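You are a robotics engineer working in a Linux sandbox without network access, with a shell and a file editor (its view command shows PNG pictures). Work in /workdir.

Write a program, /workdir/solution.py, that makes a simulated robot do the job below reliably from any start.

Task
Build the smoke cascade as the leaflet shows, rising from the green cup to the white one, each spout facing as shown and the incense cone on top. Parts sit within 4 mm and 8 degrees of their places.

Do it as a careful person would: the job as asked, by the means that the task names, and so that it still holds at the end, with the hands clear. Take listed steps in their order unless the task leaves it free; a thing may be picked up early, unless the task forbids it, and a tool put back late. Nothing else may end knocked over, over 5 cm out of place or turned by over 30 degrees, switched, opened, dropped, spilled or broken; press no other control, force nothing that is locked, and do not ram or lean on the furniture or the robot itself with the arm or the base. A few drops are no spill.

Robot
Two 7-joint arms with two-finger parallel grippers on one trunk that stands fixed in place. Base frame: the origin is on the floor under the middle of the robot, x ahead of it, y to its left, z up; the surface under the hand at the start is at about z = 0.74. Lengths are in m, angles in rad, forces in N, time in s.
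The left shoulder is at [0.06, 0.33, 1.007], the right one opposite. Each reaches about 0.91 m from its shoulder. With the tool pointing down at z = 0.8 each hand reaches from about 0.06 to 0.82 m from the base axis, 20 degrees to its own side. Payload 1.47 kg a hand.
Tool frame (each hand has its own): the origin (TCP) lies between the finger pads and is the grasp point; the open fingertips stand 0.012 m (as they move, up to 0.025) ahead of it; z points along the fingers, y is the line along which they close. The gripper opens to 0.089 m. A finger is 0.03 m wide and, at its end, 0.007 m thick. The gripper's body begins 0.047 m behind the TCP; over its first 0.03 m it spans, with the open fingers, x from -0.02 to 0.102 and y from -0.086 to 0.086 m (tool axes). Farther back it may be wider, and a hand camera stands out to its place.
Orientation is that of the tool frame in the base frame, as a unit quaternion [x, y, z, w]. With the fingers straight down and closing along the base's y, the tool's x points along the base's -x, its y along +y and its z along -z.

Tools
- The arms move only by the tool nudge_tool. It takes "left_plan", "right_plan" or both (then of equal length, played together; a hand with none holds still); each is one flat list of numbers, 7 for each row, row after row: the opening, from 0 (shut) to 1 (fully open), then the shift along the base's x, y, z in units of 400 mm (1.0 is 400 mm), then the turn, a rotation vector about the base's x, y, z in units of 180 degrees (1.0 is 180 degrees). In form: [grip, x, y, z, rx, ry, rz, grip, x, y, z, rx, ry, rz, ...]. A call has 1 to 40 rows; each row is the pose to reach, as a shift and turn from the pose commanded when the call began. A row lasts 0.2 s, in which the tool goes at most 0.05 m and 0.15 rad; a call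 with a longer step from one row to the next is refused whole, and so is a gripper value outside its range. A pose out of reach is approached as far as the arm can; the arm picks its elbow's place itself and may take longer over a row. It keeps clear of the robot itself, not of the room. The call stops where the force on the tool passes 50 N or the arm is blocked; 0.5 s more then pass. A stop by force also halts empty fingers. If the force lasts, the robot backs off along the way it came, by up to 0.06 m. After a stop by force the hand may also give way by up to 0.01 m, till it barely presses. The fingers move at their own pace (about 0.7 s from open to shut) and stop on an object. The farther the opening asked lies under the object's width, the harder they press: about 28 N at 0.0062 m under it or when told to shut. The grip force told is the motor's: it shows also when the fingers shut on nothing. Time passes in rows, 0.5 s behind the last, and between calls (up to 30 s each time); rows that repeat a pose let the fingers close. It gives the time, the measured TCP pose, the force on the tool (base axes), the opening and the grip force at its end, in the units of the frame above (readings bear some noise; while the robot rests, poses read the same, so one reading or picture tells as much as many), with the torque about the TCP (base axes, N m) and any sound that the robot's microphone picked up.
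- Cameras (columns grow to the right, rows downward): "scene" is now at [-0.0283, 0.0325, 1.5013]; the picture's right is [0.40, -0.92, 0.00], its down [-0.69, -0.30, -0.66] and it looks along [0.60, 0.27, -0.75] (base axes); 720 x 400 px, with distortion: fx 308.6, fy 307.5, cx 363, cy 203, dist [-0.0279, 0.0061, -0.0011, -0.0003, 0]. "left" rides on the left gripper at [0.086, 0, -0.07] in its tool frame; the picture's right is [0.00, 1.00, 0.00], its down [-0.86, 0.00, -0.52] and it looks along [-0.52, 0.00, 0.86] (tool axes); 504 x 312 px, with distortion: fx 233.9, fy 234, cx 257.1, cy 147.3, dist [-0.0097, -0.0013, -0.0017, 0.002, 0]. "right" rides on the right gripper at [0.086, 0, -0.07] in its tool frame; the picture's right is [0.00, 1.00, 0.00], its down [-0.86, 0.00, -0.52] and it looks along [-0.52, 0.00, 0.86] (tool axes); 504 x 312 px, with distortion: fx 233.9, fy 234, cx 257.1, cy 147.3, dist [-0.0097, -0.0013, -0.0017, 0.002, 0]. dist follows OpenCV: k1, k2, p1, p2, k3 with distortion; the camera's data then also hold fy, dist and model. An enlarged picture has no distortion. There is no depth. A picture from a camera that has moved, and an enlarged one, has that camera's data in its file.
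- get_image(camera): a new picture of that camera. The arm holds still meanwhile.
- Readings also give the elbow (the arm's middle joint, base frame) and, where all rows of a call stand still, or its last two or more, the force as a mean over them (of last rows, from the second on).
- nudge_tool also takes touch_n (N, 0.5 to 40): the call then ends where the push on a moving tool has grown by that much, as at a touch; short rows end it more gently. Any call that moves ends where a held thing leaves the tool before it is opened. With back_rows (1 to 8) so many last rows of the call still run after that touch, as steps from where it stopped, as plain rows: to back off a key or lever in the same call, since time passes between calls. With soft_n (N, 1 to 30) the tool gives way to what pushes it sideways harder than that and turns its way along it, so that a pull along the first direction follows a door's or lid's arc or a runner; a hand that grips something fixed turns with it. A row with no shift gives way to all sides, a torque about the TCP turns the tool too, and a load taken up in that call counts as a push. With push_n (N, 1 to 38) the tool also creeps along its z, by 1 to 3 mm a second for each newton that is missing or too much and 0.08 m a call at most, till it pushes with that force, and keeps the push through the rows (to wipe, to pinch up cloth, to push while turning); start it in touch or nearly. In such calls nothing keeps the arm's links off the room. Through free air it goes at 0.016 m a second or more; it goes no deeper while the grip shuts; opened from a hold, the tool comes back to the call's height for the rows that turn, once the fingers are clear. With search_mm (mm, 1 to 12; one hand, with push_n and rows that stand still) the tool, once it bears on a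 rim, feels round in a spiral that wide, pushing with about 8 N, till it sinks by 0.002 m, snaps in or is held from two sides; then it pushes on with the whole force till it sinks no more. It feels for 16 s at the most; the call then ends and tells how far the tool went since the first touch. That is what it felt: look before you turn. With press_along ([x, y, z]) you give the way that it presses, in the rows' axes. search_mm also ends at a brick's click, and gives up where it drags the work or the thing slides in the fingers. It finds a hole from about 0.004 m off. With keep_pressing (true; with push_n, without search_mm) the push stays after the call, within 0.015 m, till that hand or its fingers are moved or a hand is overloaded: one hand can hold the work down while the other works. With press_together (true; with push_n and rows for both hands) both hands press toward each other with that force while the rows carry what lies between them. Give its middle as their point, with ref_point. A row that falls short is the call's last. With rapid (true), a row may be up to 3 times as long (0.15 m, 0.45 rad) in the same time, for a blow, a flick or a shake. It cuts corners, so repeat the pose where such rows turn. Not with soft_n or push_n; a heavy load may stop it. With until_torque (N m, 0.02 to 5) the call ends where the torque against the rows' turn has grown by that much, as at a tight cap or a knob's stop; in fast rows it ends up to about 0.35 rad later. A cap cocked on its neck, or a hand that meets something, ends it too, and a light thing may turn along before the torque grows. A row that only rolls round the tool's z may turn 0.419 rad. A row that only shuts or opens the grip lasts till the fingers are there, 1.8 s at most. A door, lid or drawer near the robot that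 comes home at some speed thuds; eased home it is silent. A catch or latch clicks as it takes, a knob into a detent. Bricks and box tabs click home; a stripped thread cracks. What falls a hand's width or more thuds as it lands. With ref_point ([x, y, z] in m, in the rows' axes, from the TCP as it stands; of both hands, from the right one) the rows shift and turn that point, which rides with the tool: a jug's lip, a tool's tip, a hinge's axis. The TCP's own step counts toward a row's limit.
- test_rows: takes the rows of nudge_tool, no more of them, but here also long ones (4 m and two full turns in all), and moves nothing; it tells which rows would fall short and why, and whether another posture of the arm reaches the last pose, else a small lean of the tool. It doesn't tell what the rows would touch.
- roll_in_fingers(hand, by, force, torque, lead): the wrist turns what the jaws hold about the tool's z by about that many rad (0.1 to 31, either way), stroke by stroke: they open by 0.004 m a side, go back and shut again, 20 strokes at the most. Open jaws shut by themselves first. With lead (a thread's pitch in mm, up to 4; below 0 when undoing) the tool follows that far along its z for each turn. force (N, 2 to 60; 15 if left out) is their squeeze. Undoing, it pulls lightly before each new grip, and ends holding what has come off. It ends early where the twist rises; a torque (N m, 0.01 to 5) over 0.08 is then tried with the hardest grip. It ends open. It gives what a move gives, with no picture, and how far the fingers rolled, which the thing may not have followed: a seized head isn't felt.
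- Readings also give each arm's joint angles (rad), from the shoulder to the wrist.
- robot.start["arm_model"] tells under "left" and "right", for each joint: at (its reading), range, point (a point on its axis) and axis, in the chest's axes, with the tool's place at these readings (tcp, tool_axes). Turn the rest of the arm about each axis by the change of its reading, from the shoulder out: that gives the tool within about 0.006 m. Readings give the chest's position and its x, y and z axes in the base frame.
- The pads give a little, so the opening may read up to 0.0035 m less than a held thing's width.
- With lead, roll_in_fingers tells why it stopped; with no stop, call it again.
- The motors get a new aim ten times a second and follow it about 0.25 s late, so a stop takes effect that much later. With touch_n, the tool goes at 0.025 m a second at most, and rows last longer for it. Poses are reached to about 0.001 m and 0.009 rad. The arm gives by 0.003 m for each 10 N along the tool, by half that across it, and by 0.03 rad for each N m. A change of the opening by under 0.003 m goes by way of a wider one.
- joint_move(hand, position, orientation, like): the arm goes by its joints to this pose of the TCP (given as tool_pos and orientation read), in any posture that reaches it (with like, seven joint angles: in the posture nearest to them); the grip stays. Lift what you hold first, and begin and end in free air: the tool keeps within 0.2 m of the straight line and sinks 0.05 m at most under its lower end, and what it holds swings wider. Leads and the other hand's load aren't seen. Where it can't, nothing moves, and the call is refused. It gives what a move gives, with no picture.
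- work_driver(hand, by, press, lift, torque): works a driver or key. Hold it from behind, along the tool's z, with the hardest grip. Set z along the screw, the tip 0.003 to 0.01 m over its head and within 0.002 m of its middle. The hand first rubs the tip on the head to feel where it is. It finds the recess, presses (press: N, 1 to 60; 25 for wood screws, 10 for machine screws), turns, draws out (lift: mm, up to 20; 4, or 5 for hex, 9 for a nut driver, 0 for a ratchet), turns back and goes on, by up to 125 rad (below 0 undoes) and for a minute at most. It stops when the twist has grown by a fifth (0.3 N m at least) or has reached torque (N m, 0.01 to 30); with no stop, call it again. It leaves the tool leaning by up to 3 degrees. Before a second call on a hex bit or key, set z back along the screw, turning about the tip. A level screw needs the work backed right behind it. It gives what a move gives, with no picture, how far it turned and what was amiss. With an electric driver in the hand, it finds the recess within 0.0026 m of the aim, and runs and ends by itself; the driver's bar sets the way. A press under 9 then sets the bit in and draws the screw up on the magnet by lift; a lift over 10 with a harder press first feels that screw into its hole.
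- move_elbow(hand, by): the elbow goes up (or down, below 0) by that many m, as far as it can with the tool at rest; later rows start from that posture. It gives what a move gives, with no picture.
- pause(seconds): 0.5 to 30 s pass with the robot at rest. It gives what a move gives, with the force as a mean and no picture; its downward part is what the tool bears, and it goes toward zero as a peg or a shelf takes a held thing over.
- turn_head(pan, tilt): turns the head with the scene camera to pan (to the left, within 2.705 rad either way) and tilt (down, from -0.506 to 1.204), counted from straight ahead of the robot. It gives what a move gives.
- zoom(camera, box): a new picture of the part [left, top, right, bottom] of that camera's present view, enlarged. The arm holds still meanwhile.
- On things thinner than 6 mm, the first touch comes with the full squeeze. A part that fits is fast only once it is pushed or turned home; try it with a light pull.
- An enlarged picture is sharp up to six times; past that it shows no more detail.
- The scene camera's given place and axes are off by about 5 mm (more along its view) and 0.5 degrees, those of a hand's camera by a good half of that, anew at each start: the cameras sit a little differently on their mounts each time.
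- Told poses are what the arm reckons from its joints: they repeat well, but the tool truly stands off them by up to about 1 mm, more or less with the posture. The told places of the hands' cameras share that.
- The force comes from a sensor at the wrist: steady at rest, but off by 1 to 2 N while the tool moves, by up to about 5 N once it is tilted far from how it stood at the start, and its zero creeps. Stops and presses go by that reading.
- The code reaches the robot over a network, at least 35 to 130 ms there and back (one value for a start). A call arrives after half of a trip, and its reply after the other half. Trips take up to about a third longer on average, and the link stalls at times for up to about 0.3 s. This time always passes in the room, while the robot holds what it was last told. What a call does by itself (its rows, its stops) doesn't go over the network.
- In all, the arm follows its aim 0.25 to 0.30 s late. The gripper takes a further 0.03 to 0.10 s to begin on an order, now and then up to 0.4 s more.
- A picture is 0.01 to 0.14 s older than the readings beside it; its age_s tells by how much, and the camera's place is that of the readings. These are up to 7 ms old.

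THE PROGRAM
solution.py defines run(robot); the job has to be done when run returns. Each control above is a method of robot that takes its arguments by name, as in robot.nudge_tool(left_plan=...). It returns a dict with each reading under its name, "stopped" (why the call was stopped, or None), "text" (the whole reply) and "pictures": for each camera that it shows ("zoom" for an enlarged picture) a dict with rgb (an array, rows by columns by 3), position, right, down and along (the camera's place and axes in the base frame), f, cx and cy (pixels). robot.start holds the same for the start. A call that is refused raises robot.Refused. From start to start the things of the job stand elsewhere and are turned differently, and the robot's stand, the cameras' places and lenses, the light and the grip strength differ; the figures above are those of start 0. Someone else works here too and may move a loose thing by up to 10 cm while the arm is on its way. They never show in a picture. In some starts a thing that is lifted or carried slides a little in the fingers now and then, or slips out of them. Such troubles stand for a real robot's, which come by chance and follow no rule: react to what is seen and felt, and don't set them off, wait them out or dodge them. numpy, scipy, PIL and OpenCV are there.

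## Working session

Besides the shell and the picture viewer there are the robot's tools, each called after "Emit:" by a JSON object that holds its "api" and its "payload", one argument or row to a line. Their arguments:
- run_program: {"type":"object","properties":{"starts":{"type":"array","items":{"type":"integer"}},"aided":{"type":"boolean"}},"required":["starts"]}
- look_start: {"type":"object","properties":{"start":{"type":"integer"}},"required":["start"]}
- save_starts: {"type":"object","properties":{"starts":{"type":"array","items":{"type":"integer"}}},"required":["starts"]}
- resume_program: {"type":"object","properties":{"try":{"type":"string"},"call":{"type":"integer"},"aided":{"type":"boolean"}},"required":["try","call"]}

Start 0 reads:
time: 0.0
left_tool_pos: [0.4479, 0.2889, 0.9808]
left_orientation: [0.001, 1.0, 0.0, 0.0]
left_wrist_force: [0.0, 0.0, 0.0]
left_ft_torque: [0.0, 0.0, 0.0]
left_width: 0.0888
left_gripper_force: 0.1
left_joint angles: [1.646, -1.014, -1.112, 2.208, -0.866, 1.559, -2.302]
left_elbow: [0.1249, 0.562, 1.1821]
right_tool_pos: [0.459, -0.056, 1.0]
right_orientation: [0.0, 1.0, 0.0, 0.0]
right_wrist_force: [0.0, 0.0, 0.0]
right_ft_torque: [0.0, 0.0, 0.0]
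right_width: 0.0888
right_gripper_force: 0.2
right_joint angles: [0.503, 0.028, 0.101, 1.913, -0.003, 1.199, -2.538]
right_elbow: [0.1099, -0.2959, 1.2978]
chest position: [-0.0, 0.0, 1.007]
chest axes: [[1.0, -0.0002, 0.0], [0.0002, 1.0, 0.0], [0.0, 0.0, 1.0]]
head pan, tilt: [0.415, 0.85]
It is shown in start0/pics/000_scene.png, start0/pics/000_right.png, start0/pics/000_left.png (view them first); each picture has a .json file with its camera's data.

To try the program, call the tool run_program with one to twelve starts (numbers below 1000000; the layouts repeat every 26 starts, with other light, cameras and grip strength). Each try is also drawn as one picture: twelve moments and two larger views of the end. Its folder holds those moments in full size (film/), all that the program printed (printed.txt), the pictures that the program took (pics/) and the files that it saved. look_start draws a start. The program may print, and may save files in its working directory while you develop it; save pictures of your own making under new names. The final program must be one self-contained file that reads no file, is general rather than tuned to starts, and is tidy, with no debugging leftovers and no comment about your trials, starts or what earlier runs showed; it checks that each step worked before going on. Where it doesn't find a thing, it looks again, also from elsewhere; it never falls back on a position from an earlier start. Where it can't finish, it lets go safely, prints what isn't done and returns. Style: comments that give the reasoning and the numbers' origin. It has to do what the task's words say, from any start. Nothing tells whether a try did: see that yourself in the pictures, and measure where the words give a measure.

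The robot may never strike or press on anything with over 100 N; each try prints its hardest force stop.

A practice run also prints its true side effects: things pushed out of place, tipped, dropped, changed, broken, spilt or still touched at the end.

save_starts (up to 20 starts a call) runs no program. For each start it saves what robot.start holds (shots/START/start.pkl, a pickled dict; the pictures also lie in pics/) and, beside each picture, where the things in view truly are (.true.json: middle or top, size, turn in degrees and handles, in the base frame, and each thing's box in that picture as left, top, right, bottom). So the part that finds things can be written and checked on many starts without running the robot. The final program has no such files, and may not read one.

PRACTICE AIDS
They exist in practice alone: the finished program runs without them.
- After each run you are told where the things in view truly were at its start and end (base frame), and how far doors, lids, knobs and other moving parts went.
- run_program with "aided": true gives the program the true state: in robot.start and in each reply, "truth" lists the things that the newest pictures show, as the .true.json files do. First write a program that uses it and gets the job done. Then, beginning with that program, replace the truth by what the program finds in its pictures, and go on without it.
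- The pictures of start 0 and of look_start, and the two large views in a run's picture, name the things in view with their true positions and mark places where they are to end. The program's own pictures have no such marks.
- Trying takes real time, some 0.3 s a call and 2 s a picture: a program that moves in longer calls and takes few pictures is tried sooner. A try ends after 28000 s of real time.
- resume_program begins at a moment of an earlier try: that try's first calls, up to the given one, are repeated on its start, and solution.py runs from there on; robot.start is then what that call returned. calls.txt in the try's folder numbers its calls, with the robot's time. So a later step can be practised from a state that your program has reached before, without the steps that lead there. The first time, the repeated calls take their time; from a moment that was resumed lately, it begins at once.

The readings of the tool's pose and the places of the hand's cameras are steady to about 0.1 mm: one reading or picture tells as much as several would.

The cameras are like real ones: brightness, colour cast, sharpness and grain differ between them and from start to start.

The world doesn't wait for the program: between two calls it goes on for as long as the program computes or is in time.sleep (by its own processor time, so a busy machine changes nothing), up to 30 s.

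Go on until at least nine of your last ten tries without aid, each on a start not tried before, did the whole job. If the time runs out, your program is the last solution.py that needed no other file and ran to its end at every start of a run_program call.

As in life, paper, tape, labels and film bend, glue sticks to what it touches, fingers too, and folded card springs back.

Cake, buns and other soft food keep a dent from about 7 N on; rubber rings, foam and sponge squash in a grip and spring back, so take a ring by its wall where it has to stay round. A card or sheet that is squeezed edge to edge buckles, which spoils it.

```bash
cd /workdir; ls -laR . | head -60; cat start0/pics/*.json; nproc; free -g; python3 -V; pip list 2>/dev/null
```

```text
.:
total 16
drwxr-xr-x  4 agent agent 4096 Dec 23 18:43 .
drwxr-xr-x 22 root  root  4096 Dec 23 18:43 ..
drwxr-xr-x  2 agent agent 4096 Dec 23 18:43 pics
drwxr-xr-x  3 agent agent 4096 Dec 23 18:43 start0

./pics:
total 8
drwxr-xr-x 2 agent agent 4096 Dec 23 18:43 .
drwxr-xr-x 4 agent agent 4096 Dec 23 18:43 ..

./start0:
total 12
drwxr-xr-x 3 agent agent 4096 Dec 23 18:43 .
drwxr-xr-x 4 agent agent 4096 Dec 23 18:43 ..
drwxr-xr-x 2 agent agent 4096 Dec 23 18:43 pics

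./start0/pics:
total 876
drwxr-xr-x 2 agent agent   4096 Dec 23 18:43 .
drwxr-xr-x 3 agent agent   4096 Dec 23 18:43 ..
-rw-r--r-- 1 agent agent    275 Jan  1  1970 000_left.json
-rw-r--r-- 1 agent agent 235582 Jan  1  1970 000_left.png
-rw-r--r-- 1 agent agent    276 Jan  1  1970 000_right.json
-rw-r--r-- 1 agent agent 263357 Jan  1  1970 000_right.png
-rw-r--r-- 1 agent agent    279 Jan  1  1970 000_scene.json
-rw-r--r-- 1 agent agent 372704 Jan  1  1970 000_scene.png
{"position": [0.3618, 0.2897, 1.0519], "right": [0.0036, 1.0, 0.0011], "down": [0.8562, -0.0037, 0.5165], "along": [0.5165, -0.0009, -0.8563], "f": 233.9, "cx": 257.1, "cy": 147.3, "fy": 234.0, "dist": [-0.0097, -0.0013, -0.0017, 0.002, 0], "model": "radial", "age_s": 0.047}{"position": [0.3734, -0.0556, 1.0702], "right": [0.0015, 1.0, 0.0007], "down": [0.8556, -0.0017, 0.5176], "along": [0.5176, -0.0002, -0.8556], "f": 233.9, "cx": 257.1, "cy": 147.3, "fy": 234.0, "dist": [-0.0097, -0.0013, -0.0017, 0.002, 0], "model": "radial", "age_s": 0.041}{"position": [-0.0283, 0.0325, 1.5013], "right": [0.4029, -0.9153, 0.0], "down": [-0.6872, -0.3025, -0.6605], "along": [0.6045, 0.2661, -0.7508], "f": 308.6, "cx": 363.0, "cy": 203.0, "fy": 307.5, "dist": [-0.0279, 0.0061, -0.0011, -0.0003, 0], "model": "radial", "age_s": 0.016}2
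               total        used        free      shared  buff/cache   available
Mem:               3           0           3           0           0           3
Swap:              0           0           0
Python 3.13.15
```

View /workdir/start0/pics/000_scene.png

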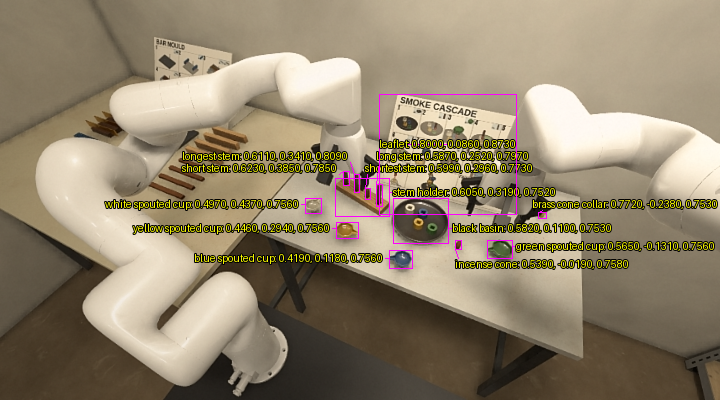

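View /workdir/start0/pics/000_right.png

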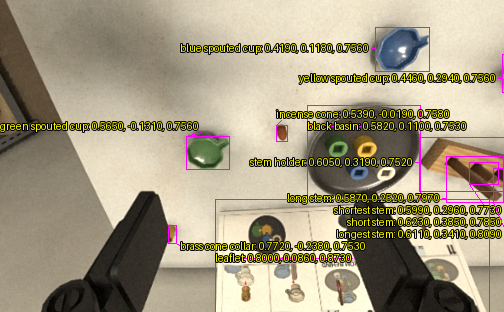

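View /workdir/start0/pics/000_left.png

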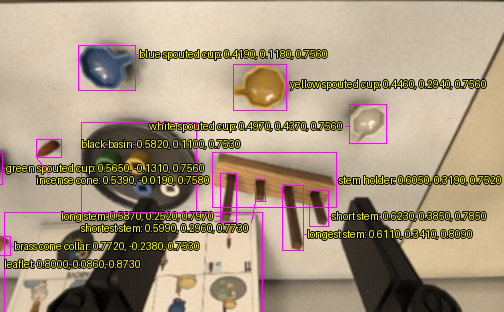

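Emit:
{"api": "save_starts", "payload": {
  "starts": [0,1,2,3,4,5,6,7,8,9,10,11,12]
}}

```text
shots/0: start.pkl, pics/000_scene.true.json, pics/000_right.true.json, pics/000_left.true.json
shots/1: start.pkl, pics/000_scene.true.json, pics/000_right.true.json, pics/000_left.true.json
shots/2: start.pkl, pics/000_scene.true.json, pics/000_right.true.json, pics/000_left.true.json
shots/3: start.pkl, pics/000_scene.true.json, pics/000_right.true.json, pics/000_left.true.json
shots/4: start.pkl, pics/000_scene.true.json, pics/000_right.true.json, pics/000_left.true.json
shots/5: start.pkl, pics/000_scene.true.json, pics/000_right.true.json, pics/000_left.true.json
shots/6: start.pkl, pics/000_scene.true.json, pics/000_right.true.json, pics/000_left.true.json
shots/7: start.pkl, pics/000_scene.true.json, pics/000_right.true.json, pics/000_left.true.json
shots/8: start.pkl, pics/000_scene.true.json, pics/000_right.true.json, pics/000_left.true.json
shots/9: start.pkl, pics/000_scene.true.json, pics/000_right.true.json, pics/000_left.true.json
shots/10: start.pkl, pics/000_scene.true.json, pics/000_right.true.json, pics/000_left.true.json
shots/11: start.pkl, pics/000_scene.true.json, pics/000_right.true.json, pics/000_left.true.json
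shots/12: start.pkl, pics/000_scene.true.json, pics/000_right.true.json, pics/000_left.true.json
```

Emit:
{"api": "look_start", "payload": {
  "start": 1
}}

```text
time: 0.0
left_tool_pos: [0.4434, 0.6755, 1.029]
left_orientation: [0.0, 1.0, 0.0, 0.0]
left_wrist_force: [0.0, 0.0, 0.0]
left_ft_torque: [0.0, 0.0, 0.0]
left_width: 0.0888
left_gripper_force: 0.0
left_joint angles: [-0.489, 0.131, -0.264, 1.709, 0.035, 1.306, 2.382]
left_elbow: [0.1322, 0.3839, 1.291]
right_tool_pos: [0.3687, -0.1325, 1.0884]
right_orientation: [0.0, 1.0, 0.0, 0.0]
right_wrist_force: [0.0, 0.0, 0.0]
right_ft_torque: [0.0, 0.0, 0.0]
right_width: 0.0888
right_gripper_force: 0.0
right_joint angles: [1.044, -0.41, -0.374, 2.063, -0.147, 1.464, -2.428]
right_elbow: [0.04, -0.402, 1.2951]
chest position: [0.0001, -0.0, 1.0068]
chest axes: [[1.0, -0.0002, 0.0], [0.0002, 1.0, 0.0], [0.0, 0.0, 1.0]]
head pan, tilt: [0.003, 0.887]
pictures: runs/002_start1/pics/000_scene.png, runs/002_start1/pics/000_right.png, runs/002_start1/pics/000_left.png
```

```bash
cd /workdir; python3 -c "
import numpy, scipy, cv2, PIL; print(numpy.__version__, scipy.__version__, cv2.__version__, PIL.__version__)
import matplotlib"; ls -R . | head -80
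```

```text
2.3.5 1.16.1 4.12.0 12.3.0
.:
pics
runs
shots
start0

./pics:

./runs:
002_start1

./runs/002_start1:
pics

./runs/002_start1/pics:
000_left.json
000_left.png
000_right.json
000_right.png
000_scene.json
000_scene.png

./shots:
0
1
10
11
12
2
3
4
5
6
7
8
9

./shots/0:
pics
start.pkl

./shots/0/pics:
000_left.json
000_left.png
000_left.true.json
000_right.json
000_right.png
000_right.true.json
000_scene.json
000_scene.png
000_scene.true.json

./shots/1:
pics
start.pkl

./shots/1/pics:
000_left.json
000_left.png
000_left.true.json
000_right.json
000_right.png
000_right.true.json
000_scene.json
000_scene.png
000_scene.true.json

./shots/10:
pics
start.pkl

./shots/10/pics:
000_left.json
000_left.png
000_left.true.json
000_right.json
000_right.png
000_right.true.json
000_scene.json
000_scene.pngTraceback (most recent call last):
  File "<string>", line 3, in <module>
    import matplotlib
ModuleNotFoundError: No module named 'matplotlib'
```

```bash
cd /workdir; cat shots/0/pics/000_scene.true.json; echo; python3 -c "
import pickle
s=pickle.load(open('shots/0/start.pkl','rb'))
for k,v in s.items():
    if k=='pictures':
        for c,p in v.items(): print(c,{a:(b if a!='rgb' else b.shape) for a,b in p.items()})
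    else: print(k,repr(v))
"
```

```text
{"time_s": 0.0, "things": [{"name": "black basin", "centre": [0.582, 0.11, 0.753], "size": [0.174, 0.171, 0.026], "yaw": -92.0, "tilt": 0, "foot_top_z": [0.74, 0.766], "box": [393, 198, 448, 243]}, {"name": "shortest stem", "centre": [0.599, 0.296, 0.773], "size": [0.012, 0.012, 0.05], "yaw": -105.0, "tilt": 0, "foot_top_z": [0.748, 0.798], "box": [365, 188, 370, 199]}, {"name": "green spouted cup", "centre": [0.565, -0.131, 0.756], "size": [0.068, 0.056, 0.032], "yaw": 117.0, "tilt": 0, "foot_top_z": [0.74, 0.772], "box": [487, 240, 512, 258]}, {"name": "short stem", "centre": [0.623, 0.385, 0.785], "size": [0.012, 0.012, 0.074], "yaw": -105.0, "tilt": 0, "foot_top_z": [0.748, 0.822], "box": [343, 171, 349, 185]}, {"name": "yellow spouted cup", "centre": [0.446, 0.294, 0.756], "size": [0.065, 0.053, 0.032], "yaw": -80.0, "tilt": 0, "foot_top_z": [0.74, 0.772], "box": [336, 222, 358, 238]}, {"name": "long stem", "centre": [0.587, 0.252, 0.797], "size": [0.012, 0.012, 0.098], "yaw": -105.0, "tilt": 0, "foot_top_z": [0.748, 0.846], "box": [376, 184, 382, 206]}, {"name": "blue spouted cup", "centre": [0.419, 0.118, 0.756], "size": [0.061, 0.049, 0.032], "yaw": 107.0, "tilt": 0, "foot_top_z": [0.74, 0.772], "box": [389, 250, 412, 268]}, {"name": "longest stem", "centre": [0.611, 0.341, 0.809], "size": [0.012, 0.012, 0.122], "yaw": -105.0, "tilt": 0, "foot_top_z": [0.748, 0.87], "box": [354, 174, 359, 192]}, {"name": "white spouted cup", "centre": [0.497, 0.437, 0.756], "size": [0.058, 0.046, 0.032], "yaw": -11.0, "tilt": 0, "foot_top_z": [0.74, 0.772], "box": [305, 198, 321, 213]}, {"name": "brass cone collar", "centre": [0.772, -0.238, 0.753], "size": [0.024, 0.023, 0.027], "yaw": 175.0, "tilt": 0, "foot_top_z": [0.74, 0.767], "box":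 [538, 212, 546, 218]}, {"name": "incense cone", "centre": [0.539, -0.019, 0.758], "size": [0.015, 0.015, 0.037], "yaw": 172.0, "tilt": 0, "foot_top_z": [0.74, 0.777], "box": [455, 240, 461, 249]}, {"name": "stem holder", "centre": [0.605, 0.319, 0.752], "size": [0.19, 0.05, 0.024], "yaw": -105.0, "tilt": 0, "foot_top_z": [0.74, 0.764], "box": [335, 178, 389, 216]}, {"name": "leaflet", "centre": [0.8, 0.086, 0.873], "size": [0.42, 0.193, 0.265], "yaw": -86.0, "tilt": 0, "foot_top_z": [0.74, 1.005], "box": [379, 94, 516, 214]}]}
stopped None
text 'time: 0.0\nleft_tool_pos: [0.4479, 0.2889, 0.9808]\nleft_orientation: [0.001, 1.0, 0.0, 0.0]\nleft_wrist_force: [0.0, 0.0, 0.0]\nleft_ft_torque: [0.0, 0.0, 0.0]\nleft_width: 0.0888\nleft_gripper_force: 0.1\nleft_joint angles: [1.646, -1.014, -1.112, 2.208, -0.866, 1.559, -2.302]\nleft_elbow: [0.1249, 0.562, 1.1821]\nright_tool_pos: [0.459, -0.056, 1.0]\nright_orientation: [0.0, 1.0, 0.0, 0.0]\nright_wrist_force: [0.0, 0.0, 0.0]\nright_ft_torque: [0.0, 0.0, 0.0]\nright_width: 0.0888\nright_gripper_force: 0.2\nright_joint angles: [0.503, 0.028, 0.101, 1.913, -0.003, 1.199, -2.538]\nright_elbow: [0.1099, -0.2959, 1.2978]\nchest position: [-0.0, 0.0, 1.007]\nchest axes: [[1.0, -0.0002, 0.0], [0.0002, 1.0, 0.0], [0.0, 0.0, 1.0]]\nhead pan, tilt: [0.415, 0.85]'
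time 0.0
left_tool_pos [0.4479, 0.2889, 0.9808]
left_orientation [0.001, 1.0, 0.0, 0.0]
left_wrist_force [0.0, 0.0, 0.0]
left_ft_torque [0.0, 0.0, 0.0]
left_width 0.0888
left_gripper_force 0.1
left_joint angles [1.646, -1.014, -1.112, 2.208, -0.866, 1.559, -2.302]
left_elbow [0.1249, 0.562, 1.1821]
right_tool_pos [0.459, -0.056, 1.0]
right_orientation [0.0, 1.0, 0.0, 0.0]
right_wrist_force [0.0, 0.0, 0.0]
right_ft_torque [0.0, 0.0, 0.0]
right_width 0.0888
right_gripper_force 0.2
right_joint angles [0.503, 0.028, 0.101, 1.913, -0.003, 1.199, -2.538]
right_elbow [0.1099, -0.2959, 1.2978]
chest position [-0.0, 0.0, 1.007]
chest axes [[1.0, -0.0002, 0.0], [0.0002, 1.0, 0.0], [0.0, 0.0, 1.0]]
head pan, tilt [0.415, 0.85]
scene {'position': array([-0.0283,  0.0325,  1.5013]), 'right': array([ 0.4029, -0.9153,  0.    ]), 'down': array([-0.6872, -0.3025, -0.6605]), 'along': array([ 0.6045,  0.2661, -0.7508]), 'f': 308.6, 'cx': 363.0, 'cy': 203.0, 'fy': 307.5, 'dist': array([-0.0279,  0.0061, -0.0011, -0.0003,  0.    ]), 'model': 'radial', 'age_s': 0.016, 'rgb': (400, 720, 3)}
right {'position': array([ 0.3734, -0.0556,  1.0702]), 'right': array([1.5e-03, 1.0e+00, 7.0e-04]), 'down': array([ 0.8556, -0.0017,  0.5176]), 'along': array([ 5.176e-01, -2.000e-04, -8.556e-01]), 'f': 233.9, 'cx': 257.1, 'cy': 147.3, 'fy': 234.0, 'dist': array([-0.0097, -0.0013, -0.0017,  0.002 ,  0.    ]), 'model': 'radial', 'age_s': 0.041, 'rgb': (312, 504, 3)}
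left {'position': array([0.3618, 0.2897, 1.0519]), 'right': array([0.0036, 1.    , 0.0011]), 'down': array([ 0.8562, -0.0037,  0.5165]), 'along': array([ 0.5165, -0.0009, -0.8563]), 'f': 233.9, 'cx': 257.1, 'cy': 147.3, 'fy': 234.0, 'dist': array([-0.0097, -0.0013, -0.0017,  0.002 ,  0.    ]), 'model': 'radial', 'age_s': 0.047, 'rgb': (312, 504, 3)}
arm_model {'left': {'at': [1.64619, -1.01316, -1.1123, 2.20784, -0.86481, 1.55893, -2.30261], 'range': [[-3.05433, 3.05433], [-2.02458, 2.05949], [-3.05433, 3.05433], [-0.05236, 3.15905], [-3.05433, 3.05433], [-1.65806, 3.10669], [-3.05433, 3.05433]], 'point': [[0.06, 0.33, 0.0], [0.06, 0.33, 0.0], [0.0787, 0.5779, 0.155], [0.1248, 0.5621, 0.1748], [0.3975, 0.3457, 0.2206], [0.3975, 0.3457, 0.2206], [0.4481, 0.2891, 0.1236]], 'axis': [[0.0, 0.0, -1.0], [0.9972, -0.0754, 0.0], [-0.064, -0.8461, -0.5291], [0.4771, 0.4398, -0.7609], [-0.6666, 0.7453, 0.0128], [0.7454, 0.6666, 0.0], [0.0006, -0.0008, 1.0]], 'slides': [False, False, False, False, False, False, False], 'tcp': [0.448, 0.2892, -0.0262], 'tool_axes': [[-1.0, 0.0021, 0.0006], [0.0021, 1.0, 0.0008], [-0.0006, 0.0008, -1.0]]}, 'right': {'at': [0.50265, 0.02793, 0.10071, 1.91306, -0.00297, 1.19974, -2.53719], 'range': [[-3.05433, 3.05433], [-2.02458, 2.05949], [-3.05433, 3.05433], [-0.05236, 3.15905], [-3.05433, 3.05433], [-1.65806, 3.10669], [-3.05433, 3.05433]], 'point': [[0.06, -0.33, 0.0], [0.06, -0.33, 0.0], [0.0672, -0.3261, 0.2929], [0.1104, -0.2963, 0.2914], [0.3963, -0.0991, 0.2398], [0.3963, -0.0991, 0.2398], [0.4589, -0.0559, 0.1429]], 'axis': [[0.0, 0.0, 1.0], [-0.4817, 0.8763, 0.0], [0.0245, 0.0134, 0.9996], [-0.5673, 0.8235, 0.0028], [0.7671, 0.5298, -0.3617], [-0.5682, 0.8229, 0.0001], [0.0008, 0.0006, -1.0]], 'slides': [False, False, False, False, False, False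, False], 'tcp': [0.459, -0.0558, -0.0069], 'tool_axes': [[-1.0, 0.0001, -0.0008], [0.0001, 1.0, 0.0006], [0.0008, 0.0006, -1.0]]}}
```

View /workdir/runs/002_start1/pics/000_scene.png

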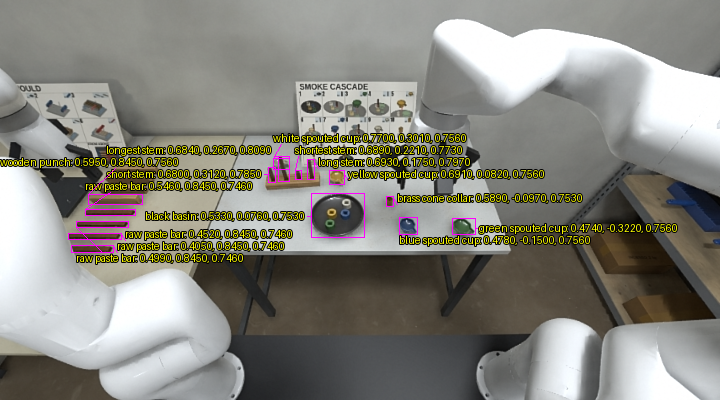

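Emit:
{"api": "save_starts", "payload": {
  "starts": [13,14,15,16,17,18,19,20,21,22,23,24,25]
}}

```text
shots/13: start.pkl, pics/000_scene.true.json, pics/000_right.true.json, pics/000_left.true.json
shots/14: start.pkl, pics/000_scene.true.json, pics/000_right.true.json, pics/000_left.true.json
shots/15: start.pkl, pics/000_scene.true.json, pics/000_right.true.json, pics/000_left.true.json
shots/16: start.pkl, pics/000_scene.true.json, pics/000_right.true.json, pics/000_left.true.json
shots/17: start.pkl, pics/000_scene.true.json, pics/000_right.true.json, pics/000_left.true.json
shots/18: start.pkl, pics/000_scene.true.json, pics/000_right.true.json, pics/000_left.true.json
shots/19: start.pkl, pics/000_scene.true.json, pics/000_right.true.json, pics/000_left.true.json
shots/20: start.pkl, pics/000_scene.true.json, pics/000_right.true.json, pics/000_left.true.json
shots/21: start.pkl, pics/000_scene.true.json, pics/000_right.true.json, pics/000_left.true.json
shots/22: start.pkl, pics/000_scene.true.json, pics/000_right.true.json, pics/000_left.true.json
shots/23: start.pkl, pics/000_scene.true.json, pics/000_right.true.json, pics/000_left.true.json
shots/24: start.pkl, pics/000_scene.true.json, pics/000_right.true.json, pics/000_left.true.json
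shots/25: start.pkl, pics/000_scene.true.json, pics/000_right.true.json, pics/000_left.true.json
```

```bash
cd /workdir; cat > solution.py <<'E'
import numpy as np
from PIL import Image
def run(robot):
    r=robot.nudge_tool(right_plan=sum([[1,0,-0.1*i,0,0,0,0] for i in range(1,6)],[]))
    print(r['text']); print(r.keys(), r['pictures'].keys())
    r=robot.get_image(camera='scene')
    r=robot.zoom(camera='scene',box=[285,75,425,175])
    print(r['text']); print({k:v for k,v in r['pictures']['zoom'].items() if k!='rgb'}, r['pictures']['zoom']['rgb'].shape)
    r=robot.zoom(camera='scene',box=[255,140,405,250])
    r=robot.zoom(camera='scene',box=[370,180,490,250])
E
```

```text
(no output)
```

Emit:
{"api": "run_program", "payload": {
  "starts": [1]
}}

```text
start 1: the program ran to its end; ended at 2 s after 5 calls; force stops 0; side effects: none; picture: runs/004_start1/film.png
truly, at the start (base frame, m): black basin middle [0.533, 0.076, 0.753], turned 177.0 degrees; shortest stem middle [0.689, 0.221, 0.773], turned -84.0 degrees; green spouted cup middle [0.474, -0.322, 0.756], turned -121.0 degrees; short stem middle [0.68, 0.312, 0.785], turned -84.0 degrees; yellow spouted cup middle [0.691, 0.082, 0.756], turned -146.0 degrees; long stem middle [0.693, 0.175, 0.797], turned -84.0 degrees; blue spouted cup middle [0.478, -0.15, 0.756], turned -138.0 degrees; longest stem middle [0.684, 0.267, 0.809], turned -84.0 degrees; white spouted cup middle [0.77, 0.301, 0.756], turned -88.0 degrees; brass cone collar middle [0.589, -0.097, 0.753], turned 38.0 degrees; incense cone middle [0.704, -0.149, 0.758], turned -106.0 degrees; raw paste bar middle [0.452, 0.845, 0.746], turned -90.0 degrees; raw paste bar middle [0.405, 0.845, 0.746], turned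 -90.0 degrees; raw paste bar middle [0.499, 0.845, 0.746], turned -90.0 degrees; raw paste bar middle [0.546, 0.845, 0.746], turned -90.0 degrees; wooden punch middle [0.595, 0.845, 0.756], turned -90.0 degrees
truly, at the end (base frame, m): black basin middle [0.533, 0.076, 0.753], turned 177.0 degrees; shortest stem middle [0.689, 0.221, 0.773], turned -84.0 degrees; green spouted cup middle [0.474, -0.322, 0.756], turned -121.0 degrees; short stem middle [0.68, 0.312, 0.785], turned -84.0 degrees; yellow spouted cup middle [0.691, 0.082, 0.756], turned -146.0 degrees; long stem middle [0.693, 0.175, 0.797], turned -84.0 degrees; blue spouted cup middle [0.478, -0.15, 0.756], turned -138.0 degrees; longest stem middle [0.684, 0.267, 0.809], turned -84.0 degrees; white spouted cup middle [0.77, 0.301, 0.756], turned -88.0 degrees; brass cone collar middle [0.589, -0.097, 0.753], turned 38.0 degrees; incense cone middle [0.704, -0.149, 0.758], turned -106.0 degrees; raw paste bar middle [0.452, 0.845, 0.746], turned -90.0 degrees; raw paste bar middle [0.405, 0.845, 0.746], turned -90.0 degrees; raw paste bar middle [0.499, 0.845, 0.746], turned -90.0 degrees; raw paste bar middle [0.546, 0.845, 0.746], turned -90.0 degrees; wooden punch middle [0.595, 0.845, 0.756], turned -90.0 degrees
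time: 1.6
left_tool_pos: [0.4434, 0.6755, 1.0288]
left_orientation: [0.0, 1.0, 0.0, 0.0]
left_wrist_force: [-0.1, 0.3, -0.1]
left_ft_torque: [-0.03, -0.01, 0.0]
left_width: 0.0888
left_gripper_force: 0.1
left_joint angles: [-0.489, 0.133, -0.264, 1.709, 0.035, 1.306, 2.382]
left_elbow: [0.1322, 0.3839, 1.291]
right_tool_pos: [0.3684, -0.3332, 1.0878]
right_orientation: [0.0, 1.0, 0.002, 0.0]
right_wrist_force: [0.0, 0.2, -0.7]
right_ft_torque: [-0.04, -0.01, -0.01]
right_width: 0.0888
right_gripper_force: 0.0
right_joint angles: [0.85, -0.733, -0.565, 2.196, -0.363, 1.592, -2.74]
right_elbow: [-0.0259, -0.471, 1.254]
right joints allow a turn about the tool's z of: [6.283, -1.396]
chest position: [0.0001, -0.0, 1.0068]
chest axes: [[1.0, -0.0001, 0.0], [0.0001, 1.0, 0.0], [0.0, 0.0, 1.0]]
head pan, tilt: [0.003, 0.887]
dict_keys(['stopped', 'text', 'time', 'left_tool_pos', 'left_orientation', 'left_wrist_force', 'left_ft_torque', 'left_width', 'left_gripper_force', 'left_joint angles', 'left_elbow', 'right_tool_pos', 'right_orientation', 'right_wrist_force', 'right_ft_torque', 'right_width', 'right_gripper_force', 'right_joint angles', 'right_elbow', "right joints allow a turn about the tool's z of", 'chest position', 'chest axes', 'head pan, tilt', 'pictures']) dict_keys([])
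3.94 times; it has an f, cx and cy of its own
{'position': array([-2.3500e-02,  1.0000e-04,  1.4983e+00]), 'right': array([ 3.4e-03, -1.0e+00, -1.0e-04]), 'down': array([-0.7745, -0.0026, -0.6325]), 'along': array([ 0.6325,  0.0023, -0.7745]), 'f': 1130.5, 'cx': 391.6, 'cy': 509.2, 'age_s': 0.063} (399, 720, 3)
```

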